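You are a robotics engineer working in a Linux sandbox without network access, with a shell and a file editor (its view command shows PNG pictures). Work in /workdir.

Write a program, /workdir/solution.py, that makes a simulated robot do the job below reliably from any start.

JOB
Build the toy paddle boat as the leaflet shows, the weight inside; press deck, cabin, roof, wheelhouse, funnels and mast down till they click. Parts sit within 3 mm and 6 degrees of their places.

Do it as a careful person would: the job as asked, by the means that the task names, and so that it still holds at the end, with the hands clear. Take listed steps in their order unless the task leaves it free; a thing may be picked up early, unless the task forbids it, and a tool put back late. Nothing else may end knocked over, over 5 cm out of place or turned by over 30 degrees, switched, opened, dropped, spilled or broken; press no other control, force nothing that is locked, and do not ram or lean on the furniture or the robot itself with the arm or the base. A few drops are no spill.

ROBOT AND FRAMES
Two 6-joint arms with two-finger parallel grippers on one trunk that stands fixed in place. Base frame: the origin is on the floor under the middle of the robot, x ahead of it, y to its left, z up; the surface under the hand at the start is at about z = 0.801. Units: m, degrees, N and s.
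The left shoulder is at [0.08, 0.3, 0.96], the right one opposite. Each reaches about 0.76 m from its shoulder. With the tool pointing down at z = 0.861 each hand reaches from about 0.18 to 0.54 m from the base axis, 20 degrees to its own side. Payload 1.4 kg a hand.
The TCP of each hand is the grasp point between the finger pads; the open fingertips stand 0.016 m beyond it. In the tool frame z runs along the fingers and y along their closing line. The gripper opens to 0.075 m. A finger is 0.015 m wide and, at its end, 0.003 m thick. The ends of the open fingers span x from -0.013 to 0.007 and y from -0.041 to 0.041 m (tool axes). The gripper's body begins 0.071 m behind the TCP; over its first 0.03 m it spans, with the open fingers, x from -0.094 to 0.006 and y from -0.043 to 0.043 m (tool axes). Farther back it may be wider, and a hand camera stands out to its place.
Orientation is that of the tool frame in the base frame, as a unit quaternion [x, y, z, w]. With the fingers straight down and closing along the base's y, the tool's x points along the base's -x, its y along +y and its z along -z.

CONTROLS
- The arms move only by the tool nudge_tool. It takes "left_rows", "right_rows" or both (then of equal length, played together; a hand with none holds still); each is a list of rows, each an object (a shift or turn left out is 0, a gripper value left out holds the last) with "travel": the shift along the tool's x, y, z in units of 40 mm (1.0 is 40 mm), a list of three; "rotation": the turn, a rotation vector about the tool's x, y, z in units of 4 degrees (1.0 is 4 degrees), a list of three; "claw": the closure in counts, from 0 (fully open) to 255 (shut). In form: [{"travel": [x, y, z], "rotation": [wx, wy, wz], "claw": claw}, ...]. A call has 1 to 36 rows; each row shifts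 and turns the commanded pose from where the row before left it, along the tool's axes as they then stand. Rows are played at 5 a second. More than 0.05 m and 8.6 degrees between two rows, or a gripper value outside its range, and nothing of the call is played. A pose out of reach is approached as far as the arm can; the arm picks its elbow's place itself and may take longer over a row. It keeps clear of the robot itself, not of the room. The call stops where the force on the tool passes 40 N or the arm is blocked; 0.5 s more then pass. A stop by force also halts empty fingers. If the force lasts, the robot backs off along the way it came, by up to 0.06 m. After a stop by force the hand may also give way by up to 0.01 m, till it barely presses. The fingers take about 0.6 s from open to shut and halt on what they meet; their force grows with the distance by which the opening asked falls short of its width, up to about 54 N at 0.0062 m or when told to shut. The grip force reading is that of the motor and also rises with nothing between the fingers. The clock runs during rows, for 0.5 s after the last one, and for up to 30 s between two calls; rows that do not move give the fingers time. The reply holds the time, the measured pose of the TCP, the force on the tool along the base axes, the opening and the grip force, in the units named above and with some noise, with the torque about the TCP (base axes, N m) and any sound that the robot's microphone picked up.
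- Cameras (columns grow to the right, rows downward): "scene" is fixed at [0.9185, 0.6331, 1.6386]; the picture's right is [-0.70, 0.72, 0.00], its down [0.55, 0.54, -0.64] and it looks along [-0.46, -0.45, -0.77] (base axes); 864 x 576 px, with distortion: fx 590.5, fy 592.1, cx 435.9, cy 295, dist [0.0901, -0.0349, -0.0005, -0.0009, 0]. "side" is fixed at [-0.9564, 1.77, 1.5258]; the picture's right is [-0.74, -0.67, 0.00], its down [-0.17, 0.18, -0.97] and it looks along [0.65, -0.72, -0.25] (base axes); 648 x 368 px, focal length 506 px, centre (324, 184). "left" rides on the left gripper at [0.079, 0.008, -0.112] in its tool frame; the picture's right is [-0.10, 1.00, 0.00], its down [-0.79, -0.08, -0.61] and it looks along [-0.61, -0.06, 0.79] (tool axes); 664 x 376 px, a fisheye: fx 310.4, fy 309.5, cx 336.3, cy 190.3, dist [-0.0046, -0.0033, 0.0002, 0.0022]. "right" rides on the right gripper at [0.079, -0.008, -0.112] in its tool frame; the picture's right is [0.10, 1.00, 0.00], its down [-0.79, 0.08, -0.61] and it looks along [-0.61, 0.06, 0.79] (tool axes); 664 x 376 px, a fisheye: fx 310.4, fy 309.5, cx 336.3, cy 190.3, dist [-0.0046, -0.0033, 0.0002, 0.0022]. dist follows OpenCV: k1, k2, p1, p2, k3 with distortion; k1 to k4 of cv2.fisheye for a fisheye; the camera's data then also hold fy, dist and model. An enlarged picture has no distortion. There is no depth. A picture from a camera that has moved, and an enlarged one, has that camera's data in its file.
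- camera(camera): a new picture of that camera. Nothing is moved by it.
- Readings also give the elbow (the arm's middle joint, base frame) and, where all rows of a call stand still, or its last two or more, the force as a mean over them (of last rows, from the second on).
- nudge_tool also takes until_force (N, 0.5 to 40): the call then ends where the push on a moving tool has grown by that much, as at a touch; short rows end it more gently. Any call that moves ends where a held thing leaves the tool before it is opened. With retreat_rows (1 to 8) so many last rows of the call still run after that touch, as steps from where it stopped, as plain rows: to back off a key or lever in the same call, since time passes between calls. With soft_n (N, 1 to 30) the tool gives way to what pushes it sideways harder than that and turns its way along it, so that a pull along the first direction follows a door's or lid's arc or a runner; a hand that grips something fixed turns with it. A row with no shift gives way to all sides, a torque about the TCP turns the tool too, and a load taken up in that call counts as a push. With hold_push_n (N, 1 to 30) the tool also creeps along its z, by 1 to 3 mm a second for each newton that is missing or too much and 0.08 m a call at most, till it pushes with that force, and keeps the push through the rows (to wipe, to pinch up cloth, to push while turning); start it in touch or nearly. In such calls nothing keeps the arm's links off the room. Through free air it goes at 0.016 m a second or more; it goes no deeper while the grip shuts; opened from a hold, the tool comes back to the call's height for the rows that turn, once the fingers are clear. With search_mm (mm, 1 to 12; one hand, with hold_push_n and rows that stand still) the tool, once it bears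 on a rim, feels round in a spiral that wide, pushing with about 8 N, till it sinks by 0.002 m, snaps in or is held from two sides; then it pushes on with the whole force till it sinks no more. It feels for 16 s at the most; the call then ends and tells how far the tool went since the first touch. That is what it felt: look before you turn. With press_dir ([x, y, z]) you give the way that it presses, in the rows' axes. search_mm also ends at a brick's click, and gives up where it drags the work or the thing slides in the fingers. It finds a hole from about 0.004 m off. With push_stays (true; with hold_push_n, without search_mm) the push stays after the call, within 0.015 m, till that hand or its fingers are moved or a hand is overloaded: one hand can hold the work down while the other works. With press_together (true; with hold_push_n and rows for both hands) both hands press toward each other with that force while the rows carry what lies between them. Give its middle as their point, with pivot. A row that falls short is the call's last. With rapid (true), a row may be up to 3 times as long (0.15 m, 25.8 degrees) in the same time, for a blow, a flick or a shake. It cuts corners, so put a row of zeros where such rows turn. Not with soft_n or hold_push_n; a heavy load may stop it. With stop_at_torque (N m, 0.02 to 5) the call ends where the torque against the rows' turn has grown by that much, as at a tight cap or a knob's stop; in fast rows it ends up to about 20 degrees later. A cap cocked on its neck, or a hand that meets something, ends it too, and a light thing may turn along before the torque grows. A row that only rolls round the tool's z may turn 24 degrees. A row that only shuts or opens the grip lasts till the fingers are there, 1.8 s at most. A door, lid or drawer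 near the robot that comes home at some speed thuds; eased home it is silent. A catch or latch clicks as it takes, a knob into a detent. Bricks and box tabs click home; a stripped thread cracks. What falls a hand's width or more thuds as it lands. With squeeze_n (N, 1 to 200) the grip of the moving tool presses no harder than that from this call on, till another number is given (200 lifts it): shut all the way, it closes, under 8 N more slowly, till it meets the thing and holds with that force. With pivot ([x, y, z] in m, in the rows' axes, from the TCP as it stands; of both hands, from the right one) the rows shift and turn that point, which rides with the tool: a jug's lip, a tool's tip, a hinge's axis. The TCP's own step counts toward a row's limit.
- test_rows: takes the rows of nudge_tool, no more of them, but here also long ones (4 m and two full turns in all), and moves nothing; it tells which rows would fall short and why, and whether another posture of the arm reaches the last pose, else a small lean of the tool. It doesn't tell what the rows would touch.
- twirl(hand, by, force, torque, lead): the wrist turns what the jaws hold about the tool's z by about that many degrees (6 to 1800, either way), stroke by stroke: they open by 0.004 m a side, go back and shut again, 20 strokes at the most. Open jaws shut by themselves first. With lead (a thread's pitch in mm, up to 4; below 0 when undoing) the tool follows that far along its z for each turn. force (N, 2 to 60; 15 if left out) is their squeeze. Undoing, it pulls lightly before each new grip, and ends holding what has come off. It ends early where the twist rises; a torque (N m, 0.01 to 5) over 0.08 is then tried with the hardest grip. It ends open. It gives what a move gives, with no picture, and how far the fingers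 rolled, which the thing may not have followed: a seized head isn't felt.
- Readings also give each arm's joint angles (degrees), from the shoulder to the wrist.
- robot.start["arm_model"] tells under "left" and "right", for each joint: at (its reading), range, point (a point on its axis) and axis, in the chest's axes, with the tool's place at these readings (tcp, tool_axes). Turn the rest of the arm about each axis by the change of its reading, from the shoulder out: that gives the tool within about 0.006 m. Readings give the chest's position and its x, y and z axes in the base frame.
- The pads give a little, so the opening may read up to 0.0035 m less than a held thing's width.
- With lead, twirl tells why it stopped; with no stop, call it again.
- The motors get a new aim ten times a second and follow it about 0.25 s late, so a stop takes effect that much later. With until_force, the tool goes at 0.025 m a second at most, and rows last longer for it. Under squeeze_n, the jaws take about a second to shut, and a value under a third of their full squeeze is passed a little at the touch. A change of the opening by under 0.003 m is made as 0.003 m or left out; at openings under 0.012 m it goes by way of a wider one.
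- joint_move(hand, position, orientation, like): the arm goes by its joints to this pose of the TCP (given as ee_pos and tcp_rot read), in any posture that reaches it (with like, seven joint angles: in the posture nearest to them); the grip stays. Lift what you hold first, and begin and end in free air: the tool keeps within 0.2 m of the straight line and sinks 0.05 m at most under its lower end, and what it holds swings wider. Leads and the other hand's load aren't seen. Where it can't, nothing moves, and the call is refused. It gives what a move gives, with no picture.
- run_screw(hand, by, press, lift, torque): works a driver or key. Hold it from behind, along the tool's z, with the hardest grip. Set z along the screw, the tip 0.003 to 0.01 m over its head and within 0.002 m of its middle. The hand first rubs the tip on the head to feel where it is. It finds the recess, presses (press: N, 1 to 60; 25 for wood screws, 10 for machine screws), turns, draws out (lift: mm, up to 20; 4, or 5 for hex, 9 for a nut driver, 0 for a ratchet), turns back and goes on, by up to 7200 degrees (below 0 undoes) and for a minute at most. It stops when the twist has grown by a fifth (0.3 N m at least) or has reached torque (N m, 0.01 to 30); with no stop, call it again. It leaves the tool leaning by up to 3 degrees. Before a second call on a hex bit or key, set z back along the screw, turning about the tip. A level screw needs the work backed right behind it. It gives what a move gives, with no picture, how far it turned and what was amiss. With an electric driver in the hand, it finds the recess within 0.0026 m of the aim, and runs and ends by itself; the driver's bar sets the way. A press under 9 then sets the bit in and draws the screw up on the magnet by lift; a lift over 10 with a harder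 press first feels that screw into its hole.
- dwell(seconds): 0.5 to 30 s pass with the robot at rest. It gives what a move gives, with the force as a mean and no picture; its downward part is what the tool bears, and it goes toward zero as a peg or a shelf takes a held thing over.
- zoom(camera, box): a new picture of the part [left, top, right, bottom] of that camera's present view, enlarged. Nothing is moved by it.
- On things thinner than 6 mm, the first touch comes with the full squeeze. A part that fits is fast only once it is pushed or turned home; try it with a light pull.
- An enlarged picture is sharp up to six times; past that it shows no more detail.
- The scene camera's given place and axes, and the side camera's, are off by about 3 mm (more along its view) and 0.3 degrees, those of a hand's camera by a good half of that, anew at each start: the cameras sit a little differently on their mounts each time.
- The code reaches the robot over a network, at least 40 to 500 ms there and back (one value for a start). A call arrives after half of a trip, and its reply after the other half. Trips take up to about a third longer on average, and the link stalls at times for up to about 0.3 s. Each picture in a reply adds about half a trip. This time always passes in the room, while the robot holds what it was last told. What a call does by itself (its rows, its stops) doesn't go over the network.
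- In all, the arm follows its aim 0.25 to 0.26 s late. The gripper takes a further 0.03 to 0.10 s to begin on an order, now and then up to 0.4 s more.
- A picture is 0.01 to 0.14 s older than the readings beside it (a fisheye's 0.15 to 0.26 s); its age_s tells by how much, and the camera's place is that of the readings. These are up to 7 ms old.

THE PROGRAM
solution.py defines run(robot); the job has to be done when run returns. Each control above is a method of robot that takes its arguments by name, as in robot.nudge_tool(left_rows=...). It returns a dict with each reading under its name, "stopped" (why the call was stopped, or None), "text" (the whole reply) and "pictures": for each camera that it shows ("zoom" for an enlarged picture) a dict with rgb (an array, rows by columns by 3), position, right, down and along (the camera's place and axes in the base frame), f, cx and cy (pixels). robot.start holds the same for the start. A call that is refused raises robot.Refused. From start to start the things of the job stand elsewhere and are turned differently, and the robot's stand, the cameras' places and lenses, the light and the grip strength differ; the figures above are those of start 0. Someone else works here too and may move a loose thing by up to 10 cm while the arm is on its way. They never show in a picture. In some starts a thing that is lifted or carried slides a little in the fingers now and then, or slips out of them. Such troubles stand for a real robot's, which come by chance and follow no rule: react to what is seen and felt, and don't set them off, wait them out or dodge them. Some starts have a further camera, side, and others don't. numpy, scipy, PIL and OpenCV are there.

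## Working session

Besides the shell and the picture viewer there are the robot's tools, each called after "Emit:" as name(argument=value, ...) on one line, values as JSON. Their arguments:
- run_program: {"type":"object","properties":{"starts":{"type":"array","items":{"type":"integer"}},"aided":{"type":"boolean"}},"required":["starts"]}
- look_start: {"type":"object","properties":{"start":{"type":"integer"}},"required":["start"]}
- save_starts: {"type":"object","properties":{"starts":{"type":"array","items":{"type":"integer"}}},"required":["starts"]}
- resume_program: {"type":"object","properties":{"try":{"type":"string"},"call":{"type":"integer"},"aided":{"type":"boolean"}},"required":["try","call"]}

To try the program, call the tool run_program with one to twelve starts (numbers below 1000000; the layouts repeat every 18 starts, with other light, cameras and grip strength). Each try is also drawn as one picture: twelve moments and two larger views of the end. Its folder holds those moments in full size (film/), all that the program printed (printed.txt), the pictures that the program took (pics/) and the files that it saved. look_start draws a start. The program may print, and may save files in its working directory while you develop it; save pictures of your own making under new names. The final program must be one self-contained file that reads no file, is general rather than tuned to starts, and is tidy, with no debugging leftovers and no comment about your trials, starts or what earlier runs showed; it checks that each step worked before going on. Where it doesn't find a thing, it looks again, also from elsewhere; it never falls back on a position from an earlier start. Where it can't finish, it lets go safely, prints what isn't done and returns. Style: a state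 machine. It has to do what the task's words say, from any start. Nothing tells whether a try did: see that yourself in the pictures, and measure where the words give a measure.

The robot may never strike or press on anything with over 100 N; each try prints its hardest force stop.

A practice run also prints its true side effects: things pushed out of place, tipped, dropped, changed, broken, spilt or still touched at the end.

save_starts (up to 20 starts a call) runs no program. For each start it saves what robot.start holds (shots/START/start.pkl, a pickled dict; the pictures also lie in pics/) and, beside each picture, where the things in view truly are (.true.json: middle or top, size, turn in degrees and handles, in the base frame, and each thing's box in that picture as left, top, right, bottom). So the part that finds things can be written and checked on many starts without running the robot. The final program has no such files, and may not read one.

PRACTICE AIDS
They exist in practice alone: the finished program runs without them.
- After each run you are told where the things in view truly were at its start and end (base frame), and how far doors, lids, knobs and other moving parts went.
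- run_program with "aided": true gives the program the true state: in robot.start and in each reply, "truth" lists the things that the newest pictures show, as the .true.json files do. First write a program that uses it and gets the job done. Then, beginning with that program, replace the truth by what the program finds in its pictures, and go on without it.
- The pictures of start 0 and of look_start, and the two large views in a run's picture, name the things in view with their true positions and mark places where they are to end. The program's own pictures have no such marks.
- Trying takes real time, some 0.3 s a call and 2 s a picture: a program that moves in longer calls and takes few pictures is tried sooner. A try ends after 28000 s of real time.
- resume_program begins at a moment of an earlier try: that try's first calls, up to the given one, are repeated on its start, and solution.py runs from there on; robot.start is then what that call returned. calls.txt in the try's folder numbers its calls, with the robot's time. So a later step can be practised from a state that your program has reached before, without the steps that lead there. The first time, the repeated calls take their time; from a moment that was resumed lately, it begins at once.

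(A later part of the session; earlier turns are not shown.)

```bash
cd /workdir && cat src/n_machine.py
```

```text
from m_rig import *  # build: drop


# ----------------------------------------------------------------------------
# The state machine
# ----------------------------------------------------------------------------

class State(Enum):
    SURVEY = auto()
    CHOOSE = auto()
    SEARCH = auto()
    FETCH = auto()
    SET_DOWN = auto()
    BRING = auto()
    LINE_UP = auto()
    SLIDE_ON = auto()
    PRESS = auto()
    CHECK = auto()
    RECOVER = auto()
    INSPECT = auto()
    GIVE_UP = auto()
    FINISH = auto()
    END = auto()


AFTER_SETBACK = {State.PRESS: State.CHECK, State.INSPECT: State.FINISH, State.GIVE_UP: State.FINISH,
                 State.FINISH: State.END}
NUDGED = spread([2, 2, 0.5], [1, 1, 3])
SLIDES = grid(range(-16, 17, 8), [0], range(-8, 17, 8)).reshape(-1, 3) * MM
MOST_ATTEMPTS, MOST_OFFERS, MOST_PRESSES, MOST_INSPECTIONS = 16, 3, 3, 3


class Builder:
    """Each state is the method of that name, and returns the next state."""

    def __init__(self, robot):
        self.world = World(robot.start)
        self.rig = Rig(robot, self.world)
        self.part = self.transfer = None
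        self.attempts = self.offers = self.inspections = 0
        self.shunned, self.eyes, self.sought = [], [], set()

    @property
    def lost(self):
        """The missing parts that have not been searched for yet."""
        return [part for part in self.world.missing if part not in self.sought]

    def run(self):
        state = State.SURVEY
        while state is not State.END:
            trace(state.name, self.part and nm(self.part))  # dev
            try:
                state = getattr(self, state.name.lower())()
            except (Setback, self.rig.robot.Refused) as setback:
                trace("SETBACK", setback)  # dev
                print(f"Setback: {setback}")
                state = AFTER_SETBACK.get(state, State.RECOVER)
        self.report()

    def survey(self):
        """Gauge the cameras, find the board and look along it for the parts."""
        world, rig = self.world, self.rig
        if not world.has_board:
            for arm in world.arms:
                rig.slide(arm, shifted(arm.hand.pose, Z * max(0, 1.0 - arm.hand.pose[2, 3])), 0.03)
                rig.follow(arm, np.linspace(arm.aim, lookout(arm, (-8, 20, -25)[self.attempts % 3]), 8)[1:])
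            views = [rig.overview(arm) for arm in world.arms]
            trace_look(world, views, [])  # dev
            for arm in world.arms:
                world.gauge_camera(arm, rig.snap(arm, arm.hand.pose[:3, 3], 0.055))
            if not world.locate_board(views):
                raise Setback("the work board is not in view")
            self.spot_all(world.missing[:5], SURE)
        for y in (0.12, 0.37, -0.12, -0.37):
            self.look_over(apply(world.board.pose, (0, y, 0)), 0.18)
        self.spot_all(world.missing, SURE)
        self.confirm(world.missing)
        return State.CHOOSE

    def look_over(self, point, radius, distances=(0.3, 0.36, 0.45)):
        """Look down on a place, with an empty hand if possible and else with the nearer one."""
        world, rig = self.world, self.rig
        for arm in sorted(world.arms, key=lambda arm: bool(arm.held) + length(point - arm_base(arm.name))):
            other = world.other(arm)
            if not other.held and length(other.hand.pose[:3, 3] - point) < 0.3:
                rig.park(other)
            seen_through = [part for part in world.known if radius > 0.1 or length(part.centre - point) < 0.01]
            unlike = [arm.camera.pose[:3, 3], point - X]
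            if rig.aim_camera(arm, point, radius / 2, distances, (45, 57, 69), seen_through, unlike):
                rig.look([arm], point, radius)
                return

    def spot_all(self, parts, least):
        return [part for part in parts if self.world.spot(part, self.world.album, least)]

    def confirm(self, parts):
        """Take a close look at whatever may be one of these missing parts."""
        hints = self.spot_all(parts, HINT)
        for part in hints:
            self.world.forget(part)
        for part in hints:
            self.look_over(part.centre, part.shape.radius + 0.05, (0.22, 0.28, 0.36))
            self.spot_all([part], DOUBTFUL)

    def choose(self):
        """Take the leaflet's first open step, and plan the next carry for it."""
        world = self.world
        part = next((part for part in world.parts[1:] if not part.done), None)
        if part is None:
            return State.INSPECT
        if part is not self.part:
            self.part, self.shunned, self.attempts = part, [], 0
        self.attempts += 1
        if self.attempts > MOST_ATTEMPTS:
            return State.GIVE_UP
        self.sought -= {part, world.hull}
        if self.lost:
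            return State.SEARCH
        transfer = next_transfer(world, part, self.shunned)
        if transfer is None:
            world.forget(part)
            return State.GIVE_UP if world.holder else State.CHOOSE
        self.transfer = transfer
        trace("  PLAN", nm(transfer.part), transfer.arm.name, "cost %.1f width %.0f" % (transfer.cost, transfer.grip.width / MM), "to", nm(transfer.onto), np.degrees(np.arccos([-(T @ transfer.grasp)[2, 2] * .9999 for T in (transfer.part.pose, transfer.goal)])), np.array([transfer.opening_before, transfer.opening_after]) / MM)  # dev
        return self.carry() if world.holder else State.FETCH

    def carry(self):
        return State.SET_DOWN if self.transfer.onto is self.world.board else State.BRING

    def search(self):
        """Look for a missing part: on the boat if it was last seen there, then along the board, nearest first."""
        world, part = self.world, self.lost[0]
        self.sought.add(part)
        world.album.clear()
        if part is self.part and world.knows(world.hull) and length((part.centre - world.hull.centre)[:2]) < 0.13:
            for radius in (0.14, 0.09):
                self.look_over(apply(part.home, part.shape.centre), radius, (0.25, 0.3, 0.36))
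            if not world.spot(part, world.album, SURE):
                world.spot_aboard(part, world.album, LIKELY)
        of_boat = list(world.album)
        places = [apply(world.board.pose, (0, y + RANDOM.uniform(-0.03, 0.03), 0)) for y in np.linspace(-0.4, 0.4, 5)]
        for place in sorted(places, key=lambda place: length(place - part.centre)):
            if not world.knows(part):
                self.look_over(place, 0.18)
                if not world.spot(part, world.album, SURE):
                    self.confirm([part])
        if not world.knows(part) and not world.spot(part, world.album, LIKELY) and of_boat:
            world.spot_aboard(part, of_boat, HINT)
        self.spot_all(world.missing, SURE)
        self.sought &= set(world.missing)
        return State.CHOOSE

    def identify(self, part, edges):
        """Spot a loose part anew if it shows poorly. The more attempts have failed, the less is asked of it."""
        world, least = self.world, DOUBTFUL if self.attempts < 5 else ABSENT
        if part.parent is None or part.parent is world.board and part in world.parts_amiss(edges, SURE):
            found = world.spot(part, world.album[-1:], max(agreement(edges_of(part, edges)), least, LIKELY))
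            if not found and part in world.parts_amiss(edges, least):
                world.forget(part)
        if world.knows(part):
            world.reconsider(part, world.album[-1:], [])

    def venture(self, tool, start):
        """Travel to where the approach to a pose starts. Should this carry fail, later plans shun that pose."""
        self.shunned.append(tool)
        self.rig.travel(self.transfer.arm, self.transfer.arm.nearest_joints(start))

    def fetch(self):
        """Come up to the part, looking at it twice on the way, grip it and lift it."""
        world, rig, transfer = self.world, self.rig, self.transfer
        arm, part = transfer.arm, transfer.part
        planned = part.pose @ transfer.grasp
        rig.set_opening(arm, transfer.opening_before)
        self.venture(planned, backed_off(planned))
        world.belief.loosen(part, NUDGED)
        for margin, distances in ((0.06, (0.03, 0.018)), (0.025, (0.008, 0))):
            self.identify(part, rig.look([arm], part.centre, part.shape.radius + margin))
            strayed = part.kind.distance(part.pose, planned @ inverse(transfer.grasp), spread(12, 12)) > 1
            if strayed or not world.knows(part):
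                trace("  MOVED", mmdeg(difference(part.pose @ transfer.grasp, planned)))  # dev
                rig.withdraw(arm, backed_off(self.shunned.pop()))
                return State.CHOOSE
            for distance in distances:
                rig.ease(arm, backed_off(part.pose @ transfer.grasp, distance))
        miss = rig.settle(arm, part.pose @ transfer.grasp)
        trace("  grasp miss", mmdeg(miss))  # dev
        if max(*abs(miss[:2]), miss[2]) > 4 * MM:
            raise Setback(f"something keeps the hand from the {part.kind.name}")
        rig.set_opening(arm, 0)
        if not transfer.grip.fits(arm.width):
            raise Setback(f"the fingers missed the {part.kind.name}")
        arm.held = part
        in_hand = nudged(np.eye(4), miss * (1, 0, 1, 0, 1, 0)) @ inverse(transfer.grasp)
        world.place(part, arm.hand.pose @ in_hand, arm.hand, spread([1.5, 0.7, 1.5], 2.5))
        if part.presses and transfer.onto is part.support and part.is_near_seat(spread(5, 12)):
            self.eyes = [arm]
            rig.listen()
            return State.PRESS
        aside = way_out(Room(world, arm))
        if aside.any():
            trace("  ASIDE", aside / MM)  # dev
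            rig.slide(arm, shifted(arm.hand.pose, aside + Z * MM), 0.003)
        rig.withdraw(arm, shifted(arm.hand.pose, Z * LIFT))
        return self.carry()

    def over(self, height):
        """The tool's pose with the held part so high above its goal."""
        if not self.world.knows(self.transfer.onto):
            raise Setback("the boat is not where it was")
        return shifted(self.transfer.goal, Z * height) @ inverse(self.transfer.part.local)

    def let_go(self):
        transfer, arm = self.transfer, self.transfer.arm
        self.rig.release(arm, transfer.opening_after)
        arm.held = None
        self.world.place(transfer.part, transfer.goal, transfer.onto, spread(1.5, 3))
        self.rig.withdraw(arm, backed_off(arm.hand.pose))

    def set_down(self):
        """Put the held part on a free place on the board."""
        rig, part, arm = self.rig, self.transfer.part, self.transfer.arm
        self.venture(self.over(0), self.over(0.025))
        rig.look([arm], part.centre, 0.15)
        if self.lost:
            return State.CHOOSE
        for height in (12, 4):
            rig.ease(arm, self.over(height * MM))
        rig.slide(arm, self.over(-2 * MM), 0.002)
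        self.let_go()
        rig.look([arm], part.centre, part.shape.radius + 0.05)
        return State.CHOOSE

    def bring(self):
        """Take the held part over its seat, and the other hand where its camera can watch from the side."""
        world, arm, part = self.world, self.transfer.arm, self.transfer.part
        other = world.other(arm)
        self.venture(self.over(part.kind.drop), self.over(part.kind.depth + 0.03))
        gap = self.transfer.goal[:3, 3] + Z * (part.kind.depth + 0.012)
        watched = self.rig.aim_camera(other, gap, 0.012, (0.2, 0.26, 0.33, 0.42), (15, 25, 35, 50),
                                      but=[part], unlike=[arm.camera.pose[:3, 3]])
        self.eyes, self.offers = [arm, other] if watched else [arm], 0
        world.belief.loosen(part, spread([2, 0.3, 2], [1, 4, 1]))
        return State.LINE_UP

    def line_up(self):
        """See how the part lies in the fingers, and lower it by steps to the mouth of its seat."""
        world, rig, transfer = self.world, self.rig, self.transfer
        arm, part, kind = transfer.arm, transfer.part, transfer.part.kind
        mouth = transfer.goal[:3, 3] + Z * kind.depth
        slid = agreement(edges_of(part, rig.look(self.eyes, mouth, 0.12))) < SURE
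        slides = arm.hand.pose @ shifted(part.local, SLIDES) if slid else []
        world.reconsider(part, world.album[-len(self.eyes):], slides)
        trace("  in hand", mmdeg(difference(part.local, inverse(transfer.grasp))))  # dev
        strayed = kind.distance(part.local, inverse(transfer.grasp), spread(7, 9)) > 1
        if strayed or arm.joints(self.over(kind.drop))[1] < -DEG:
            return State.CHOOSE
        inject(self)  # dev
        for heights, focus in (((18, 12), 15), ((7, 3), 10)):
            for height in heights:
                rig.ease(arm, self.over(kind.depth + height * MM))
            rig.look(self.eyes, mouth + Z * focus * MM, part.shape.radius + 0.025)
        return State.SLIDE_ON

    def slide_on(self):
        """Feel the part onto its seat. If it is not in line or does not sink, draw it back and offer it anew."""
        world, rig, transfer = self.world, self.rig, self.transfer
        arm, part, kind = transfer.arm, transfer.part, transfer.part.kind
        trace("  above", mmdeg(difference(part.pose, shifted(transfer.goal, Z * kind.depth))))  # dev
        in_line = length((part.pose - transfer.goal)[:2, 3]) < 2.5 * MM
        if in_line and rig.feel_in(arm, self.over(kind.depth - 7.5 * MM), kind.twist):
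            rig.listen()
            rig.lower(arm, self.over(kind.drop or 3 * MM))
            trace("  down", mmdeg(difference(part.pose, transfer.goal)))  # dev
            return State.PRESS if kind.clicks else State.CHECK
        trace("  AGAIN", mmdeg(difference(part.pose, shifted(transfer.goal, Z * kind.depth))))  # dev
        rig.withdraw(arm, self.over(kind.depth + 0.03))
        world.belief.loosen(part, spread(1, 2))
        world.belief.loosen(world.hull, NUDGED)
        self.offers += 1
        if self.offers >= MOST_OFFERS:
            raise Setback(f"the {kind.name} does not go onto its seat")
        return State.LINE_UP

    def press(self):
        """Press the held part down till it clicks. If something pops loose, ease the part up and press anew."""
        world, rig, arm = self.world, self.rig, self.transfer.arm
        self.part.presses += 1
        room, wound = Room(world, arm), arm.q + FIRM_PUSH * wind_up(arm.name, arm.q)
        if room.arm_gap(wound) < min(0.03, room.arm_gap(wound, False)):
            rig.park(world.other(arm))
            self.eyes = [arm]
        rig.push_down(arm)
        self.part.clicked = rig.snapped and not rig.popped
        for _ in range(2):
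            if rig.popped:
                rig.listen()
                rig.withdraw(arm, self.over(3 * MM))
                rig.push_down(arm)
                self.part.clicked = not rig.popped
        return State.CHECK

    def check(self):
        """Let go, and see whether the part sits as it should."""
        part = self.part
        self.let_go()
        edges = edges_of(part, self.rig.look(self.eyes, part.centre, part.shape.radius + 0.04))
        trace("  CHECKED", nm(part), part.clicked, "%.2f" % agreement(edges), mmdeg(difference(part.pose, self.transfer.goal)), true_place(part))  # dev
        seated = self.world.knows(part) and agreement(edges) > LIKELY and part.is_near_seat(SEATED)
        part.done = part.clicked or seated and (part.presses >= MOST_PRESSES or not part.kind.clicks)
        if part.clicked:
            self.world.place(part, self.transfer.goal, part.support, spread(0.4, 0.4))
        return State.CHOOSE

    def recover(self):
        """Draw the hand back from whatever it met, and see whether it still holds its part."""
        world, rig = self.world, self.rig
        self.attempts += 1
        if self.attempts > MOST_ATTEMPTS:
            return State.GIVE_UP
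        if self.transfer is None:
            return State.SURVEY
        arm, grip, part = self.transfer.arm, self.transfer.grip, self.transfer.part
        rig.send(arm, [{}] * 3)
        if arm.held and grip.fits(arm.width):
            rig.withdraw(arm, shifted(arm.hand.pose, Z * 0.02))
            return State.CHOOSE
        if arm.held:
            arm.held = None
            world.forget(part)
        rig.set_opening(arm, self.transfer.opening_before)
        rig.withdraw(arm, backed_off(arm.hand.pose))
        return State.CHOOSE

    def inspect(self):
        """Look over both ends of the finished boat; a part that has left its seat is an open step again."""
        world = self.world
        self.inspections += 1
        loose = [part for part in world.parts[2:] if not part.clicked]
        for part in loose:
            part.done = False
            world.belief.loosen(part, spread([1.5, 1.5, 1], 2))
        for x in (BOW_PEG, STERN_PEG):
            self.look_over(apply(world.hull.pose, (x * MM, 0, 0.07)), 0.09, (0.22, 0.28, 0.36))
        for part in loose:
            part.done = part.parent is part.support and part.is_near_seat(STILL_SEATED)
            trace("  INSPECTED", nm(part), part.done, true_place(part))  # dev
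        if all(part.done for part in loose) or self.inspections >= MOST_INSPECTIONS:
            return State.FINISH
        return State.CHOOSE

    def give_up(self):
        """Put down what is still held: on a free place if one is in reach, else on whatever lies under it."""
        world, arm = self.world, self.world.holder
        self.transfer = arm and GripPlanner(world, arm.held, []).by_the_board(lambda place: 0)
        if self.transfer:
            self.set_down()
        return State.FINISH

    def finish(self):
        """Take the hands clear."""
        for arm in self.world.arms:
            if arm.held:
                self.rig.unload(arm)
        for arm in self.world.arms if self.world.has_board else []:
            self.rig.park(arm)
        return State.END

    def report(self):
        parts = self.world.parts[1:]
        faults = [f"the {part.kind.name} is not on its seat" for part in parts if not part.done]
        faults += [f"the {part.kind.name} was not heard to click" for part in parts
                   if part.done and part.kind.clicks and not part.clicked]
        print(f"Not done: {'; '.join(faults)}." if faults else "The boat is built.")


def run(robot):
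    Builder(robot).run()
```

```bash
cd /workdir && cat src/m_rig.py; cat src/_head.txt; cat dev/build.py
```

```text
from l_plan import *  # build: drop


# ----------------------------------------------------------------------------
# Moving the arms and taking pictures
# ----------------------------------------------------------------------------

ROW_TRAVEL, ROW_TURN, MOST_ROWS = 0.04, 4 * DEG, 36
SQUEEZE, PUSHES = 40, (9, 15, 20, 25, 30, 34)  # newtons
MOST_TRIM = spread([8, 8, 12], 1.5)


class Setback(Exception):
    """A move or a step did not come out as it should."""


def lookout(arm, outwards=-8):
    """A high posture from which the hand's camera has the counter in view."""
    return np.radians([outwards * SIDE[arm.name], 8, 72, 85, 0, 0])


def rows_through(arm, aims):
    """The rows that take the command through these postures, rounded as the robot plays them, and where they end."""
    rows, sent = [], arm.sent
    for target in forward(arm.name, aims)[0]:
        for step in straight(sent, target, 0.045):
            change = inverse(sent) @ step
            shift, angles = (change[:3, 3] / MM).round(1) * MM, (turn_vector(change[:3, :3]) / DEG).round(1) * DEG
            rows.append({"travel": (shift / ROW_TRAVEL).tolist(), "rotation": (angles / ROW_TURN).tolist()})
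            sent = sent @ pose(turn(angles), shift)
    return rows, sent


class Rig:
    """Makes all calls to the robot, and hands their readings and pictures on to the world."""

    def __init__(self, robot, world):
        self.robot, self.world = robot, world
        self.snapped = self.popped = False

    def send(self, arm, rows, **options):
        cut_short = False
        for first in range(0, len(rows), MOST_ROWS):
            try:
                reply = self.robot.nudge_tool(**{f"{arm.name}_rows": rows[first:first + MOST_ROWS]}, **options)
            except self.robot.Refused:
                arm.halt()
                raise
            for each in self.world.arms:
                each.read(reply)
            heard = str(reply.get("heard"))
            snapped, popped = "snap" in heard or "click" in heard, "pop" in heard
            self.snapped, self.popped = self.snapped or snapped, popped or self.popped and not snapped
            cut_short |= "short by" in reply["text"]
            if reply["stopped"]:
                arm.halt()
                raise Setback(f"the {arm.name} arm was {reply['stopped']}")
        if cut_short:
            arm.halt()

    def listen(self):
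        """From now on, note whether a part snaps home, and whether one pops loose after that."""
        self.snapped = self.popped = False

    def command(self, arm, aims, **options):
        """Send the arm's command through these postures, and let the arm come to rest."""
        aims = np.clip(aims, JOINT_LOW, JOINT_HIGH)
        (rows, arm.sent), arm.aim = rows_through(arm, aims), aims[-1]
        self.send(arm, rows + [{}], **options)

    def allows(self, arm, aims):
        return "short by" not in self.robot.test_rows(**{f"{arm.name}_rows": rows_through(arm, aims)[0]})["text"]

    def follow(self, arm, way):
        arm.target, arm.trim = way[-1], np.zeros(6)
        self.command(arm, way)

    def lead(self, arm, tools):
        """Take the tool through these poses, leading it by the arm's trim."""
        way = arm.nearest_joints(tools)
        arm.target = way[-1]
        self.command(arm, arm.nearest_joints(nudged(arm.tool(way), arm.trim)))
        trace("      move", arm.name, len(way), "miss", mmdeg(difference(arm.tool(arm.q), tools[-1])), "trim", mmdeg(arm.trim), "F", arm.force)  # dev

    def slide(self, arm, tool, pitch=0.008):
        """Take the tool straight to a pose, by so many metres a row."""
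        self.lead(arm, straight(arm.tool(arm.target), tool, pitch))

    def ease(self, arm, tool):
        """A step through free air. The joints trail alike while they keep their way, so the lag is the next trim."""
        self.slide(arm, tool, 0.003)
        lag = difference(*forward(arm.name, [arm.aim, arm.q])[0])
        arm.trim = np.clip(0.2 * arm.trim + 0.8 * lag, -MOST_TRIM, MOST_TRIM)

    def settle(self, arm, tool):
        """Lead the tool on while it stays short of a pose; returns the step that is left, in the tool's axes."""
        for tries_left in (2, 1, 0):
            miss = difference(inverse(arm.hand.pose) @ tool, np.eye(4))
            if not tries_left or miss[2] < 1.3 * MM and length(miss[:2]) < 2.2 * MM:
                return miss
            self.ease(arm, tool)

    def feel_in(self, arm, tool, twist):
        """Go down to a pose; where the held part catches on a rim, stir and twist. Tells whether it sank."""
        self.slide(arm, tool, 0.0025)
        held, phases = arm.held.local, np.arange(1, 11) * 36 * DEG
        for radius in (1.8 * MM, 2.8 * MM, 3.8 * MM, None):
            miss = (arm.hand.pose - tool)[:3, 3]
            if miss[2] < 3 * MM or not radius:
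                return miss[2] < 3 * MM
            trace("  stir", miss / MM, arm.force)  # dev
            arm.trim[:3] -= np.r_[0.7 * miss[:2], 2 * MM]
            shifts = np.vstack([level(circle(radius, sides=9), 0), np.zeros(3)])
            self.lead(arm, nudged(tool @ held, np.c_[shifts, Z * twist * np.sin(phases)[:, None]]) @ inverse(held))

    def lower(self, arm, tool):
        """Take the tool down to a pose, leading it on while it stays short."""
        for lead in (4 * MM, 3 * MM, 0):
            self.slide(arm, tool, 0.0025)
            above = (arm.hand.pose - tool)[2, 3]
            if above < 1.5 * MM:
                break
            arm.trim[2] -= min(above, lead)

    def withdraw(self, arm, tool):
        """Take the tool up to a pose; on the way up it trails lower than on the way down."""
        arm.trim = spread([0, 0, 5], 0)
        self.slide(arm, tool)

    def push_down(self, arm):
        """Press down, harder by steps, till it clicks. The soft joints are wound up so as not to push sideways."""
        relaxed, top = arm.aim, arm.hand.pose[:3, 3]
        for force in PUSHES:
            lead = wind_up(arm.name, arm.q + arm.errors)
            force = min(force, MOST_WIND_UP / abs(lead).max())
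            aims = np.linspace(arm.aim, np.clip(arm.q + force * lead, JOINT_LOW, JOINT_HIGH), 4)[1:]
            if self.snapped or not self.allows(arm, aims):
                break
            self.command(arm, aims, squeeze_n=max(SQUEEZE, 2 * force))
            trace("      pushed %.0f" % force, arm.force, (arm.hand.pose[:3, 3] - top) / MM, "lead %.0f" % (force * abs(lead).max() / DEG))  # dev
            if force not in PUSHES or length(arm.hand.pose[:3, 3] - top) > (8 + 0.6 * force) * MM:
                break
        self.command(arm, np.linspace(arm.aim, relaxed, 6)[1:])

    def set_opening(self, arm, opening):
        if abs(arm.width - opening) > 2 * MM:
            self.send(arm, [{"claw": round(255 * (1 - opening / OPEN))}], squeeze_n=SQUEEZE)
            trace("      opening", opening / MM, arm.width / MM)  # dev
        if arm.width < opening - 5 * MM:
            self.send(arm, [{}] * 3)

    def release(self, arm, opening):
        """Let go. Where something stops the fingers, they open just a little, and fully once they are above it."""
        held = arm.width
        self.set_opening(arm, opening)
        if arm.width < opening - 5 * MM:
            self.set_opening(arm, 0)
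            self.set_opening(arm, held + 3 * MM)
            self.withdraw(arm, shifted(arm.hand.pose, Z * 6 * MM))
            self.set_opening(arm, opening)
        if arm.width < held + 2 * MM:
            raise Setback(f"the {arm.name} hand does not open")

    def unload(self, arm):
        """Lower what the hand holds till it rests on something, and let go of it."""
        for _ in range(60):
            goal = shifted(arm.tool(arm.target), -Z * 6 * MM)
            self.slide(arm, goal)
            if (arm.hand.pose - goal)[2, 3] > 5 * MM:
                break
        self.set_opening(arm, min(arm.width + 0.012, OPEN))
        part, arm.held = arm.held, None
        self.world.place(part, part.pose, self.world.board, spread(5, 10))
        self.withdraw(arm, shifted(arm.hand.pose, Z * 0.05))

    def travel(self, arm, goal):
        """Take the arm to a posture by a free way; the other arm makes room if it has to."""
        room, other = Room(self.world, arm), self.world.other(arm)
        way, shortfall = route(room, goal)
        if shortfall or arm.held is self.world.hull or room.arm_gap(goal) < min(0.05, room.arm_gap(goal, False)):
            self.park(other)
            way, shortfall = route(Room(self.world, arm), goal)
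        trace("    travel", arm.name, goal / DEG, "shortfall %.1f" % (shortfall / MM))  # dev
        if shortfall > 8 * MM:
            raise Setback(f"there is no free way for the {arm.name} arm")
        self.follow(arm, way)

    def park(self, arm):
        if abs(arm.q - lookout(arm, 30)).max() > 5 * DEG:
            self.follow(arm, route(Room(self.world, arm), lookout(arm, 30))[0])

    def zoom(self, arm, point, radius):
        return self.robot.zoom(camera=arm.name, box=arm.box_round(point, radius))["pictures"]["zoom"]

    def snap(self, arm, point, radius):
        return self.world.view(arm, self.zoom(arm, point, radius))

    def overview(self, arm):
        """The widest view, which also tells the camera's colour cast."""
        picture = self.zoom(arm, apply(arm.camera.pose, (0, -0.5, 1)), 2)
        arm.colour_gain = usual_balance(np.ascontiguousarray(picture["rgb"]))
        return self.world.view(arm, picture)

    def look(self, arms, point, radius):
        return self.world.update([self.snap(arm, point, radius) for arm in arms])

    def aim_camera(self, arm, point, radius, distances, elevations, but=(), unlike=()):
        """Bring the camera where it sees a ball, from another side than the given eyes; False if it can't."""
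        world, room, other = self.world, Room(self.world, arm), self.world.other(arm)
        postures, eyes = viewpoints(room, point, distances, elevations)
        screens = [other.hand, *other.fingers, *other.links(other.q)]
        screens += [part for part in world.known if part not in but]
        hidden = np.mean([cast(spot, eyes - spot, screens)[0] < 1 for spot in point + radius * directions(10)], 0)
        costs = 4 * hidden + 0.25 * abs(postures - arm.q).max(1) + 3 * np.linalg.norm(eyes - point, axis=1)
        costs += 60 * np.maximum(np.minimum(0.055, room.arm_gap(postures, False)) - room.arm_gap(postures), 0)
        for eye in unlike:
            costs += 1.5 * (unit(eyes - point) @ unit(eye - point)) ** 2
        free = (postures[k] for k in np.argsort(costs)[:150] if room.gaps(postures[k]).min() > 0.02)
        for posture in itertools.islice(free, 4):
            way, shortfall = route(room, posture)
            if not shortfall:
                trace("    aim", arm.name, posture / DEG, "of", len(postures))  # dev
                self.follow(arm, way)
                return True
        trace("    NO VIEWPOINT", arm.name, len(postures))  # dev
        return False
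"""Builds the toy paddle boat.

The parts are found by fitting their models to pictures from the two hand cameras. The same fits tell how far each hand
is from where its joints say it is. One hand carries a part while the other watches it meet its seat. The state machine
at the end of this file works through the leaflet's steps, and checks each one before it goes on.
"""

"""build.py [dev]: concatenate src/*.py to solution.py; dev keeps the lines marked '# dev'"""
import sys,glob,re
dev='dev' in sys.argv[1:]
out=open('/workdir/src/_head.txt').read()
for f in sorted(glob.glob('/workdir/src/[a-z]_*.py')):
    out+=''.join(l for l in open(f) if '# build: drop' not in l and (dev or not l.rstrip().endswith('# dev')))
out=re.sub(r'\n{4,}','\n\n\n',out)
if dev: out+='\n\n'+open('/workdir/dev/tracer.py').read()+''.join('\n'+a for a in sys.argv[2:])+'\n'
open('/workdir/solution.py','w').write(out)
compile(out,'solution.py','exec'); print(len(out.splitlines()),'lines')
```

```bash
cd /workdir && cat src/l_plan.py
```

```text
from k_world import *  # build: drop


# ----------------------------------------------------------------------------
# Planning: free room, routes, viewpoints and grips
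# ----------------------------------------------------------------------------

TRUNK_FRONT, STAND_OFF, LIFT = 0.135, 0.045, 0.035
WIDENING = np.array([0.15, 0.15, 0.05])  # how fast a route has to gain free room on leaving its ends
HANDY, EASY_REACH = np.array([0.38, -0.03]), 0.5


def backed_off(tool, by=STAND_OFF):
    return shifted(tool, -by * tool[:3, 2])


def hand_corners(width):
    """The hand's outermost points in tool axes."""
    fingers = [shape.corners + way * Y * width / 2 + Z * MM for way, shape in FINGER_SHAPES.items()]
    return np.vstack([*fingers, PALM_SHAPE.corners])


def hand_skin(width):
    fingers = [shape.edge_points[::5] + way * Y * width / 2 for way, shape in FINGER_SHAPES.items()]
    return np.vstack([hand_corners(width), *fingers, PALM_SHAPE.edge_points])


class Room:
    """What is in an arm's way at the moment, but for some parts."""

    def __init__(self, world, arm, *but):
        self.arm, self.backdrop, self.to_board = arm, world.backdrop.shape, inverse(world.board.pose)
        self.bodies = world.fixtures + [part for part in world.known if {arm.held, *but}.isdisjoint(part.lineage())]
        self.skins = [(body.centre, body.shape.radius, apply(body.pose, body.shape.skin)) for body in self.bodies]
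        self.other_balls = world.other(arm).balls(world.other(arm).q)

    def points_near(self, middle, radius):
        near = [skin for centre, size, skin in self.skins if length(centre - middle) < radius + size + FAR]
        return np.vstack([np.zeros((0, 3)), *near])

    def hidden(self, tool, point, radius):
        """How much of a ball is screened from the hand's camera."""
        eye = (tool @ self.arm.camera.local)[:3, 3]
        return np.mean(cast(eye, point + radius * directions(10) - eye, self.bodies)[0] < 1)

    def height(self, points):
        """How far the lowest of the points is above the board or the counter."""
        points = apply(self.to_board, points)
        return (points[..., 2] - ground_height(points, 2 * MM)).min(-1)

    def hand_gap(self, tool, width):
        """How far the hand is from the parts and from what stands behind the board."""
        points = apply(inverse(tool), self.points_near(apply(tool, (0, 0, -0.08)), 0.12))
        gaps = [shape.gap(points - way * Y * width / 2) for way, shape in FINGER_SHAPES.items()]
        behind = self.backdrop.gap(apply(self.to_board @ tool, hand_skin(width)))
        return min(*gaps, PALM_SHAPE.gap(points) - 2 * MM, behind)

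    def arm_gaps(self, q):
        """For each posture, how far the arm is from the trunk, from itself, from the counter and from the other arm."""
        balls, count = self.arm.balls(q), len(HAND_BALLS)

        def apart(these, radii, those, their_radii):
            distances = np.linalg.norm(these[..., :, None, :] - those[..., None, :, :], axis=-1)
            return (distances - radii[:, None] - their_radii).min((-1, -2))

        hand, radii = balls[..., :count, :], BALL_RADII[:count]
        return [(hand[..., 0] - radii).min(-1) - TRUNK_FRONT, apart(hand, radii, balls[..., -4:, :], BALL_RADII[-4:]),
                self.height(balls[..., count:-4, :]) - 0.05, apart(balls, BALL_RADII, self.other_balls, BALL_RADII)]

    def arm_gap(self, q, with_other=True):
        return np.min(self.arm_gaps(q)[:4 if with_other else 3], 0)

    def parts_gap(self, shape, where):
        return shape.gap(apply(inverse(where), self.points_near(apply(where, shape.centre), shape.radius)))

    def body_gap(self, shape, where):
        """How far a body is from the parts, from the board and from what stands behind it."""
        corners = apply(where, shape.corners)
        return min(self.parts_gap(shape, where), self.height(corners), self.backdrop.gap(apply(self.to_board, corners)))

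    def wrist_gap(self, q):
        return self.body_gap(WRIST_SHAPE, self.arm.links(q)[1].pose)

    def gaps(self, q):
        """Every clearance of the arm, the hand and what it holds, in one posture."""
        arm, tool = self.arm, self.arm.tool(q)
        return np.array([*self.arm_gaps(q), self.wrist_gap(q), self.hand_gap(tool, arm.width),
                         self.height(apply(tool, hand_corners(arm.width))),
                         self.body_gap(arm.held.shape, tool @ arm.held.local) if arm.held else FAR])


def straight(start, goal, pitch=0.015):
    """Poses along the straight way, without the start."""
    step = difference(goal, start)
    count = 1 + int(max(length(step[:3]) / pitch, length(step[3:]) / (8.2 * DEG)))
    return nudged(start, step * np.arange(1, count + 1)[:, None] / count)


def route(room, goal):
    """The lowest free way to the goal's joints, and by how much it comes too close to something, if it does.

    A clearance may be small only near an end at which that same clearance is small.
    """
    arm = room.arm
    first, last = arm.tool(arm.q), arm.tool(goal)
    count = 2 + int(max(abs(goal - arm.q).max() / (7 * DEG), length(last[:3, 3] - first[:3, 3]) / 0.028))
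    along = np.linspace(0, 1, count)[:, None]
    swing = arm.tool(arm.q + along * (goal - arm.q))
    line = pose(swing[:, :3, :3], first[:3, 3] + along * (last[:3, 3] - first[:3, 3]))
    bulge = shifted(line, X * 0.06 * np.sqrt(4 * along * (1 - along)))
    ends, best = [(first[:3, 3], room.gaps(arm.q)), (last[:3, 3], room.gaps(goal))], (None, math.inf)
    for rise, across in itertools.product((0, 0.03, 0.06, 0.09, 0.13, 0.18, 0.25), (line, swing, bulge)):
        across = across.copy()
        across[:, 2, 3] = np.maximum(across[:, 2, 3], min(first[2, 3], last[2, 3]) + rise)
        way = arm.nearest_joints(np.concatenate([straight(first, across[0]), across[1:], straight(across[-1], last)]))
        tools, shortfall = arm.tool(way), 0
        for k in RANDOM.permutation(len(way)):
            wanted = np.minimum(*[gaps - 2 * MM + length(WIDENING * (tools[k, :3, 3] - end)) for end, gaps in ends])
            shortfall = max(shortfall, *(np.minimum(wanted, 15 * MM) - room.gaps(way[k])))
            if shortfall > best[1]:
                break
        best = min(best, (way, shortfall), key=lambda choice: choice[1])
        if not shortfall:
            break
    return best


def way_out(room):
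    """The shift along the ground that draws a gripped part from under whatever overhangs it; mostly zero."""
    arm, corners = room.arm, apply(room.arm.held.pose, room.arm.held.shape.corners)

    def gap(shift):
        return min(room.parts_gap(arm.held.shape, shifted(arm.held.pose, shift)),
                   room.hand_gap(shifted(arm.hand.pose, shift), arm.width))

    def merit(aside):
        rubs = [least - gap(aside * share) for share in (0.2, 0.4, 0.6, 0.8, 1)]
        step_up = room.height(corners) - room.height(corners + aside)
        return min(7 * MM, *map(gap, aside + rises)) - 4 * max(*rubs, step_up, 0) - 0.08 * length(aside)

    rises, least = Z * np.linspace(0, LIFT, 10)[1:, None], min(gap(np.zeros(3)), 2 * MM) - MM
    if room.height(corners) > 4 * MM or min(map(gap, rises)) > least:
        return np.zeros(3)
    ways = [level(circle(radius * MM, sides=12), 0) for radius in (10, 20, 35)]
    return max(np.vstack([np.zeros(3), *ways]), key=merit)


def viewpoints(room, point, distances, elevations):
    """Postures in which the hand's camera looks at the point past its fingers, and the camera's place in each."""
    arm, sight = room.arm, turn(-Y * 16 * DEG) @ Z
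    choices = grid(np.arange(-135, 136, 15), elevations, (-25, 0, 25), distances)
    azimuth, elevation, roll, distance = choices.reshape(-1, 4).T
    rotations = (axis_turns(2, azimuth * DEG) @ axis_turns(1, (elevation - 74) * DEG) @ FINGERS_DOWN
                 @ turn(sight * roll[:, None] * DEG))
    eyes = point - distance[:, None] * (rotations @ sight)
    q, reach = arm.joints(pose(rotations, eyes - rotations @ arm.camera.local[:3, 3]))
    free = (reach > 3 * DEG) & (room.arm_gap(q) > 0.025)
    return q[free], eyes[free]


# The room that may be left between an open finger and its part, and how deep a plan may let a fingertip touch
LEEWAYS, GRAZE = np.array([8, 5.5, 3.5]) * MM, 1.2 * MM


@dataclass
class Grip:
    """The tool's pose in a part's frame, and the part's width between the pads."""
    tool: np.ndarray
    width: float
    cost: float

    @property
    def openings(self):
        """With which the hand may come and go, from the widest."""
        return np.minimum(self.width + 2 * LEEWAYS, OPEN)

    def fits(self, width):
        return -4.5 * MM < width - self.width < 3 * MM


@cache
def grips_of(kind):
    """Every way of holding a part of this kind in which the hand touches it with the pads alone."""
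    grips, tried = [], np.zeros((0, 4, 4))
    for hold, angle, way in itertools.product(kind.holds, range(0, 360, 15), (1, -1)):
        closing = way * hold.closing
        along = turn(hold.closing * angle * DEG) @ unit(np.cross(hold.closing, X if abs(closing[2]) > 0.5 else Z))
        middle = pose(np.c_[np.cross(closing, along), closing, along], np.array(hold.point) * MM)
        if (abs(tried - middle).max((1, 2)) < 1e-5).any():
            continue
        tried = np.concatenate([tried, kind.turns @ middle])
        for x, z, cost in hold.spots:
            grip = Grip(middle @ pose(position=(-x * MM, 0, -z * MM)), hold.width * MM, hold.cost + cost)
            skin = apply(inverse(grip.tool), kind.shape.skin)
            gaps = (shape.gap(skin - side * Y * width / 2) for side, shape in FINGER_SHAPES.items()
                    for width in (grip.width + 4 * MM, grip.openings[0]))
            if PALM_SHAPE.gap(skin) > 6 * MM and all(gap > MM for gap in gaps):
                grips.append(grip)
    return grips


@dataclass
class Transfer:
    """One carry: the tool's pose in the part's frame, and the part's pose on the board or in the frame of its home."""
    arm: Arm
    part: Part
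    grip: Grip
    grasp: np.ndarray
    onto: Frame
    place: np.ndarray
    opening_before: float
    opening_after: float
    cost: float

    @property
    def goal(self):
        return (self.part.home if self.onto is self.part.support else self.onto.pose) @ self.place


def free_places(world, part):
    """Poses in which the part can be put down on the board, with room round it and within easy reach."""
    pitch, corner = 4 * MM, np.array([-0.3, -0.6, 0])

    def cells(points):
        return tuple(np.moveaxis(np.clip((points - corner)[..., :2] / pitch, 0, (149, 299)).astype(int), -1, 0))

    room, kind = Room(world, world.arms[0], part), part.kind
    free = np.ones((150, 300), np.uint8)
    free[cells(apply(room.to_board, room.points_near(world.board.pose[:3, 3], 1)))] = 0
    free[cells(np.r_[BOARD_HALF * MM, 0])[0]:] = 0
    free = cv2.distanceTransform(cv2.morphologyEx(free, cv2.MORPH_OPEN, None, iterations=2), cv2.DIST_L2, 3) * pitch
    spots, places = grid(np.arange(-0.075, 0.08, 0.005), np.arange(-0.39, 0.4, 0.01), [0]).reshape(-1, 3), []
    outline = part.shape.skin[::1 + len(part.shape.skin) // 150]
    remoteness = abs(apply(world.board.pose, spots)[:, 0] - HANDY[0])
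    for rest in kind.rests[kind.rests[:, 2, 2] > -0.9][:2]:
        for yaw in [0] if kind.is_round and rest[2, 2] > 0.9 else range(0, 360, 30):
            poses = pose(turn(Z * yaw * DEG), spots) @ rest
            outlines = apply(poses, outline)
            gaps = free[cells(outlines)].min(1) * (ground_height(outlines) == 0).all(1)
            merit = np.where(gaps > 8 * MM, np.minimum(gaps, 0.035) - 0.25 * remoteness, -1)
            while merit.max() > -1:
                places.append(world.board.pose @ poses[merit.argmax()])
                merit[np.linalg.norm(spots - spots[merit.argmax()], axis=1) < 0.1] = -1
    return places


class GripPlanner:
    """Finds the cheapest chain of carries from where a part is to where it is wanted.

    A hold is (place, side, grip, turn of the part). Its clearances are checked only when a chain would use it.
    """

    REGRIP = 4.0

    def __init__(self, world, part, shunned, ignored=None):
        self.world, self.part, self.shunned = world, part, shunned
        self.rooms, self.grips = [Room(world, arm, part, ignored) for arm in world.arms], grips_of(world.kind_of(part))
        holder = world.holder
        if holder:
            self.grips = self.grips + [Grip(inverse(part.local), holder.width + 0.5 * MM, 0)]
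        self.tools = part.kind.turns @ np.array([grip.tool for grip in self.grips])[:, None]
        self.corners = np.array([apply(grip.tool, hand_corners(grip.openings[-1])) for grip in self.grips])
        self.places, self.costs, self.endings, self.openings, self.seat = [], [], [], {}, None
        self.add_place(part.pose)
        if holder:
            hold = world.arms.index(holder), len(self.grips) - 1, 0
            self.costs[0].fill(np.inf)
            self.costs[0][hold], self.openings[(0, *hold)] = 0, holder.width

    def add_place(self, place, ending=np.inf):
        """Note a pose that the part may have, how awkward each hold is there, and the cost of leaving it there."""
        uphill = place[2] @ self.part.kind.turns
        heights = (self.corners @ uphill[:, :3].T).min(1) + uphill[:, 3] - self.world.board.pose[2, 3]
        above = heights > ground_height(apply(self.rooms[0].to_board, place[:3, 3]), -0.03) - GRAZE
        tools, costs = place @ self.tools[above], np.full((2, *above.shape), np.inf)
        lean = np.arccos(np.clip(-tools[:, 2, 2], -1, 1))
        for cost, arm in zip(costs, self.world.arms):
            if length(place[:3, 3] - arm_base(arm.name)) < 0.78:
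                reach = arm.joints(tools)[1] / DEG
                cost[above] = np.where(reach > 1, 4 * np.maximum(1 - reach / 15, 0) ** 3 + 0.8 * lean**2, np.inf)
        self.places.append(place)
        self.costs.append(costs)
        self.endings.append(ending)

    def press_costs(self):
        """A wrist that is bent too far can't press the part home: then the part has to be taken anew on its seat."""
        tools = self.places[self.seat] @ self.tools
        leads = np.array([abs(wind_up(arm.name, arm.joints(tools)[0])).max(-1) for arm in self.world.arms])
        strain = leads * FIRM_PUSH / MOST_WIND_UP
        return np.where(strain < 1, 2 * strain**2, strain * (10 if self.part.presses else 3))

    def crowding(self, place, side, grip, turned):
        """The cost of a hold for how close the hand comes to other things, and the opening at which that is least."""
        room, tool, grip = self.rooms[side], self.places[place] @ self.tools[grip, turned], self.grips[grip]
        above = shifted(tool, Z * (self.part.kind.depth + 12 * MM if place == self.seat else 5 * MM))
        q, reach = room.arm.joints(np.array([tool, above]))
        if (reach.min() < 0 or min(*room.arm_gap(q, False), room.wrist_gap(q[0])) < 8 * MM
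                or room.hand_gap(tool, grip.width) < 0):
            return np.inf, OPEN
        best = -np.inf, OPEN
        for opening, leeway in zip(grip.openings, LEEWAYS):
            leeway = min(leeway, 3 * (room.height(apply(tool, hand_corners(opening))) + GRAZE))
            if leeway > max(best[0], 0):
                gaps = [room.hand_gap(backed_off(tool, back), opening) for back in (0, 0.04)]
                best = max(best, (min(leeway, *gaps), opening))
        failures = sum(length(difference(tool, other) / spread(12, 12)) < 1 for other in self.shunned)
        middle, (leeway, opening) = apply(self.places[place], self.part.shape.centre), best
        blind = place != self.seat and room.hidden(backed_off(tool, 0.02), middle, 0.01)
        tight = np.inf if leeway < -GRAZE else max(1 - leeway / (7 * MM), 0) ** 2.5
        return 4 * tight + 1.5 * failures + 2 * blind, opening

    def cheapest_chain(self, links):
        """Its cost and its holds, two a carry. The links are the costs at the best turn, by place, side and grip."""
        links, fixed = links.reshape(len(links), -1), np.tile([grip.cost + self.REGRIP for grip in self.grips], 2)
        total, came_from = np.r_[0, np.full(len(links) - 1, np.inf)], {}
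        for _ in range(min(4, len(links) - 1)):
            taken = total[:, None] + links
            left = taken.min(0) + fixed + links
            for place in np.flatnonzero(left.min(1) < total):
                total[place], hold = left[place].min(), left[place].argmin()
                came_from[place] = taken[:, hold].argmin(), *divmod(hold, len(self.grips))
        chain, place = [], np.argmin(total + self.endings)
        while place in came_from:
            before, side, grip = came_from[place]
            chain = [(end, side, grip, self.costs[end][side, grip].argmin()) for end in (before, place)] + chain
            place = before
        return np.min(total + self.endings), chain

    def first_transfer(self):
        links = np.array([costs.min(2) for costs in self.costs])
        while True:
            cost, chain = self.cheapest_chain(links)
            fresh = [hold for hold in chain if hold not in self.openings]
            if not fresh:
                break
            for place, side, grip, turned in fresh:
                extra, self.openings[place, side, grip, turned] = self.crowding(place, side, grip, turned)
                self.costs[place][side, grip, turned] += extra
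                links[place, side, grip] = self.costs[place][side, grip].min()
        self.result = cost, chain  # build: drop
        if not chain:
            return None
        (_, side, grip, taken), (place, _, _, left) = chain[:2]
        turns, on_board = self.part.kind.turns, self.rooms[0].to_board @ self.places[place]
        onto, where = (self.part.support, np.eye(4)) if place == self.seat else (self.world.board, on_board)
        return Transfer(self.world.arms[side], self.part, self.grips[grip], self.tools[grip, taken], onto,
                        where @ turns[left] @ inverse(turns[taken]), *[self.openings[hold] for hold in chain[:2]], cost)

    def in_the_way(self):
        """How many loose parts lie where this one has to sit."""
        others = [other for other in self.world.loose[1:] if other in self.rooms[0].bodies]
        return sum(self.part.shape.gap(apply(inverse(self.part.home) @ other.pose, other.shape.skin)) < 2 * MM
                   for other in others)

    def to_seat(self):
        """The first carry on the part's way to its seat, or None."""
        self.seat = len(self.places)
        self.add_place(shifted(self.part.home, Z * self.part.kind.drop), 4 * self.REGRIP * self.in_the_way())
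        self.costs[self.seat] = 1.5 * self.costs[self.seat] + self.part.kind.clicks * self.press_costs()
        transfer = self.first_transfer()
        return transfer if transfer and transfer.cost < 2 * self.REGRIP + 1 else self.by_the_board(lambda place: np.inf)

    def by_the_board(self, ending):
        """The first carry if the part may be put down on the board; ending gives the cost of leaving it at a place."""
        for place in free_places(self.world, self.part):
            self.add_place(place, ending(place[:3, 3]))
        return self.first_transfer()


def reach_to(point):
    return min(length((point - arm_base(name))[:2]) for name in SIDE)


def next_transfer(world, part, shunned):
    """The next carry towards seating a part: of the part, of a boat that is too far off, or of what is in the way."""
    hull, held = world.hull, world.holder and world.holder.held
    far = reach_to(hull.pose[:3, 3])

    def nearer(place):
        return 30 * length(place[:2] - HANDY) if held or reach_to(place) < far - 0.03 else np.inf

    def aside(place):
        return 40 * sum(max(0.15 - length(place - body.centre), 0) for body in (part, hull))

    if held is hull or not held and far > EASY_REACH and len(shunned) < 5 and grips_of(world.kind_of(hull)):
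        transfer = GripPlanner(world, hull, shunned).by_the_board(nearer)
        if transfer or held:
            return transfer
    transfer = GripPlanner(world, part, shunned).to_seat() if held in (None, part) else None
    if held:
        return transfer or GripPlanner(world, held, shunned).by_the_board(aside)
    cost = transfer.cost if transfer else np.inf
    for other in world.parts[1:] if cost > 4 * GripPlanner.REGRIP else []:
        near = min(length(other.centre - point) for point in (part.centre, part.home[:3, 3])) < 0.13
        if near and other.parent is world.board and other is not part:
            without = GripPlanner(world, part, shunned, other).to_seat()
            if without and without.cost + 1.5 * GripPlanner.REGRIP < cost:
                return GripPlanner(world, other, shunned).by_the_board(aside) or transfer
    return transfer
```

```bash
cd /workdir && sed -n 395,500p runs/031_start122/out.txt | grep -v " move " | cut -c1-200
```

```text
 463 c316 p97   stir [ 1.4 -1.5 5.7] [1. 1.6 2.8]
 466 c318 p97   down [ 0.9 -1.5 0.6 -0.8 -0.2 -0.3]
 466 c318 p97 PRESS funnel
 468 c320 p97       pushed 9 [-0.8 0.3 9. ] [-0.5 1.9 -2.4] lead 5
 469 c322 p97       pushed 15 [ 0.4 -0.9 15.4] [-1.8 3.2 -4.4] lead 8
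 471 c324 p97       TEXT ['heard: snap'] None
 471 c324 p97       pushed 20 [ 0.2 0.7 17.2] [-3.9 2.6 -6.4] lead 11
 473 c325 p97 CHECK funnel
 474 c326 p97       opening 34.60000000000001 35.2
 476 c329 p99    look board 0.80/83 hull 0.72/41 deck 0.86/65 ring 0.52/26 cabin 0.25/100 roof 0.74/77 wheelho 0.52/129 funnel 0.61/216 wheel 0.75/0
 476 c329 p99   CHECKED funnel True 0.61 [-0.2 0.4 0.2 -0.2 -0.1 0.2] ('true', [([ -18.2, -121.4, -18. , 179. , 87. ]), ([-13.5, 15.5, 75. , 168. , 0. ])])
 476 c329 p99 CHOOSE funnel
 476 c329 p99   PLAN funnel left cost 13.1 width 19 to roof [24.7 89.9] [25.6 29.6]
 476 c329 p99 FETCH funnel
 479 c330 p99       opening 25.6 25.499999999999996
 484 c331 p99     travel left [-58. 44.6 72.9 76.1 20. 46.8] shortfall 1.6
 490 c333 p100    look board 0.79/36 hull 0.53/50 deck 0.86/50 ring 0.41/20 wheel 0.45/52 funnel 0.86/102
 494 c336 p101    look board 0.72/19 hull 0.38/16 funnel 0.80/93
 499 c340 p101   grasp miss [ 0.5 0. 1.7 -0.3 0.2 -0. ]
 500 c341 p101       opening 0.0 16.7
 502 c342 p101 BRING funnel
 502 c342 p101     travel left [-65. 22.8 133. -62.5 83.6 4.1] shortfall 8.2
 502 c342 p101 SETBACK there is no free way for the left arm
 502 c342 p101 RECOVER funnel
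 505 c344 p101 CHOOSE funnel
 505 c344 p101   PLAN funnel left cost 12.4 width 17 to roof [25.4 90.1] [16.7 33.2]
 505 c344 p101 BRING funnel
 505 c344 p101     travel left [-65. 22.8 133. -62.5 83.6 4.1] shortfall 5.3
 513 c345 p101     aim right [13.9 -5.3 82.3 80.8 34. 50.8] of 27
 518 c346 p101 LINE_UP funnel
 518 c348 p103    look hull 0.58/61 deck 0.80/81 ring 0.24/90 wheel 0.76/48 cabin 0.27/115 roof 0.49/117 wheelho 0.45/85 funnel 0.60/79 funnel 0.69/78 board 0.71/74
 518 c348 p103   in hand [-1.1 -0. -2.9 0.5 3.2 -0.6]
 518 c348 p103 CHOOSE funnel
 518 c348 p103   PLAN funnel left cost 13.3 width 17 to board [90.1 5.6] [16.7 33.2]
 518 c348 p103 SET_DOWN funnel
 526 c349 p103     travel left [-58. 49.2 64.5 59.5 3. -19.3] shortfall 0.0
 533 c351 p104    look board 0.74/44 hull 0.62/55 deck 0.92/52 cabin 0.34/115 roof 0.67/43 wheelho 0.53/101 funnel 0.85/76
 538 c355 p104       opening 33.2 32.800000000000004
 540 c357 p105    look board 0.75/26 hull 0.59/62 deck 0.91/62 funnel 0.92/101
 540 c357 p105 CHOOSE funnel
 540 c357 p105   PLAN funnel right cost 9.2 width 19 to roof [27.9 59.8] [29.6 34.6]
 540 c357 p105 FETCH funnel
 542 c358 p105       opening 29.6 29.7
 548 c359 p105     travel right [ 17.9 17.7 124. 32.9 28. -97.2] shortfall 0.0
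 552 c361 p106    look board 0.77/33 hull 0.67/79 deck 1.04/81 cabin 0.22/33 funnel 0.82/118
 556 c364 p107    look board 0.58/12 hull 0.20/11 funnel 0.73/115
 559 c366 p107   grasp miss [-0.2 -0.3 0.7 -0.3 -0.2 -0. ]
 560 c367 p107       opening 0.0 18.0
 562 c368 p107 BRING funnel
 562 c368 p107     travel right [ 61.5 25.6 90.4 38.7 -55.8 -65.7] shortfall 0.0
 568 c369 p107     aim left [ 6.1 13.1 95.3 81.2 -56.6 -103.2] of 5
 575 c370 p107 LINE_UP funnel
 575 c372 p109    look board 0.77/126 hull 0.63/65 deck 0.90/118 ring 0.44/193 wheel 0.77/120 cabin 0.39/155 roof 0.51/86 wheelho 0.51/133 funnel 0.59/212 funnel 0.60/171 mast 0.65/0
 575 c372 p109   in hand [-0.3 -0. 0.7 -1.1 -0.1 -1.1]
 578 c376 p111    look hull 0.47/5 deck 0.85/50 ring 0.61/14 cabin 0.72/64 roof 0.56/82 wheelho 0.47/101 funnel 0.51/178 funnel 0.56/150 board 0.52/64 mast 0.64/0
 581 c380 p113    look hull 0.73/12 deck 0.84/54 ring 0.62/34 cabin 0.70/89 roof 0.55/79 wheelho 0.48/106 funnel 0.54/152 funnel 0.58/145 board 0.57/65 mast 0.77/0
 581 c380 p113 SLIDE_ON funnel
 581 c380 p113   above [-0.7 1.2 2.7 -0.1 0.1 0.3]
 584 c381 p113   stir [0.2 0.2 3.5] [-0.3 0.2 0.4]
 588 c383 p113   down [ 0.6 -0. 1.1 -0.2 -0.3 -0.3]
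 588 c383 p113 PRESS funnel
 589 c385 p113       pushed 9 [0.1 2. 7.6] [-1.7 0.5 -2.8] lead 6
 590 c387 p113       TEXT ['heard: snap'] None
 590 c387 p113       pushed 15 [ 0.7 2.5 13.8] [-4.6 0.7 -5.8] lead 9
 592 c388 p113 CHECK funnel
 593 c389 p113       opening 34.60000000000001 35.0
 595 c392 p115    look hull 0.51/17 deck 0.80/64 ring 0.25/91 cabin 0.44/129 roof 0.55/70 wheelho 0.36/111 funnel 0.61/166 funnel 0.55/211 board 0.56/77 mast 0.78/0
 595 c392 p115   CHECKED funnel True 0.55 [-0.1 0.2 0.1 -0.2 -0.7 0.1] ('true', [([ -13.5, -14.5, 75. , -155. , 0. ]), ([-13.5, 15.5, 75. , 168. , 0. ])])
 595 c392 p115 CHOOSE funnel
 595 c392 p115   PLAN mast right cost 4.6 width 12 to hull [0.8 0.9] [28.2 23.2]
 595 c392 p115 FETCH mast
 597 c393 p115       opening 28.2 27.900000000000002
 597 c393 p115     travel right [-16. 16.9 105.5 56.6 0.1 -56. ] shortfall 0.0
 602 c395 p116    look board 0.81/73 mast 1.01/66
 606 c398 p117    look board 0.78/34 mast 1.00/69
```

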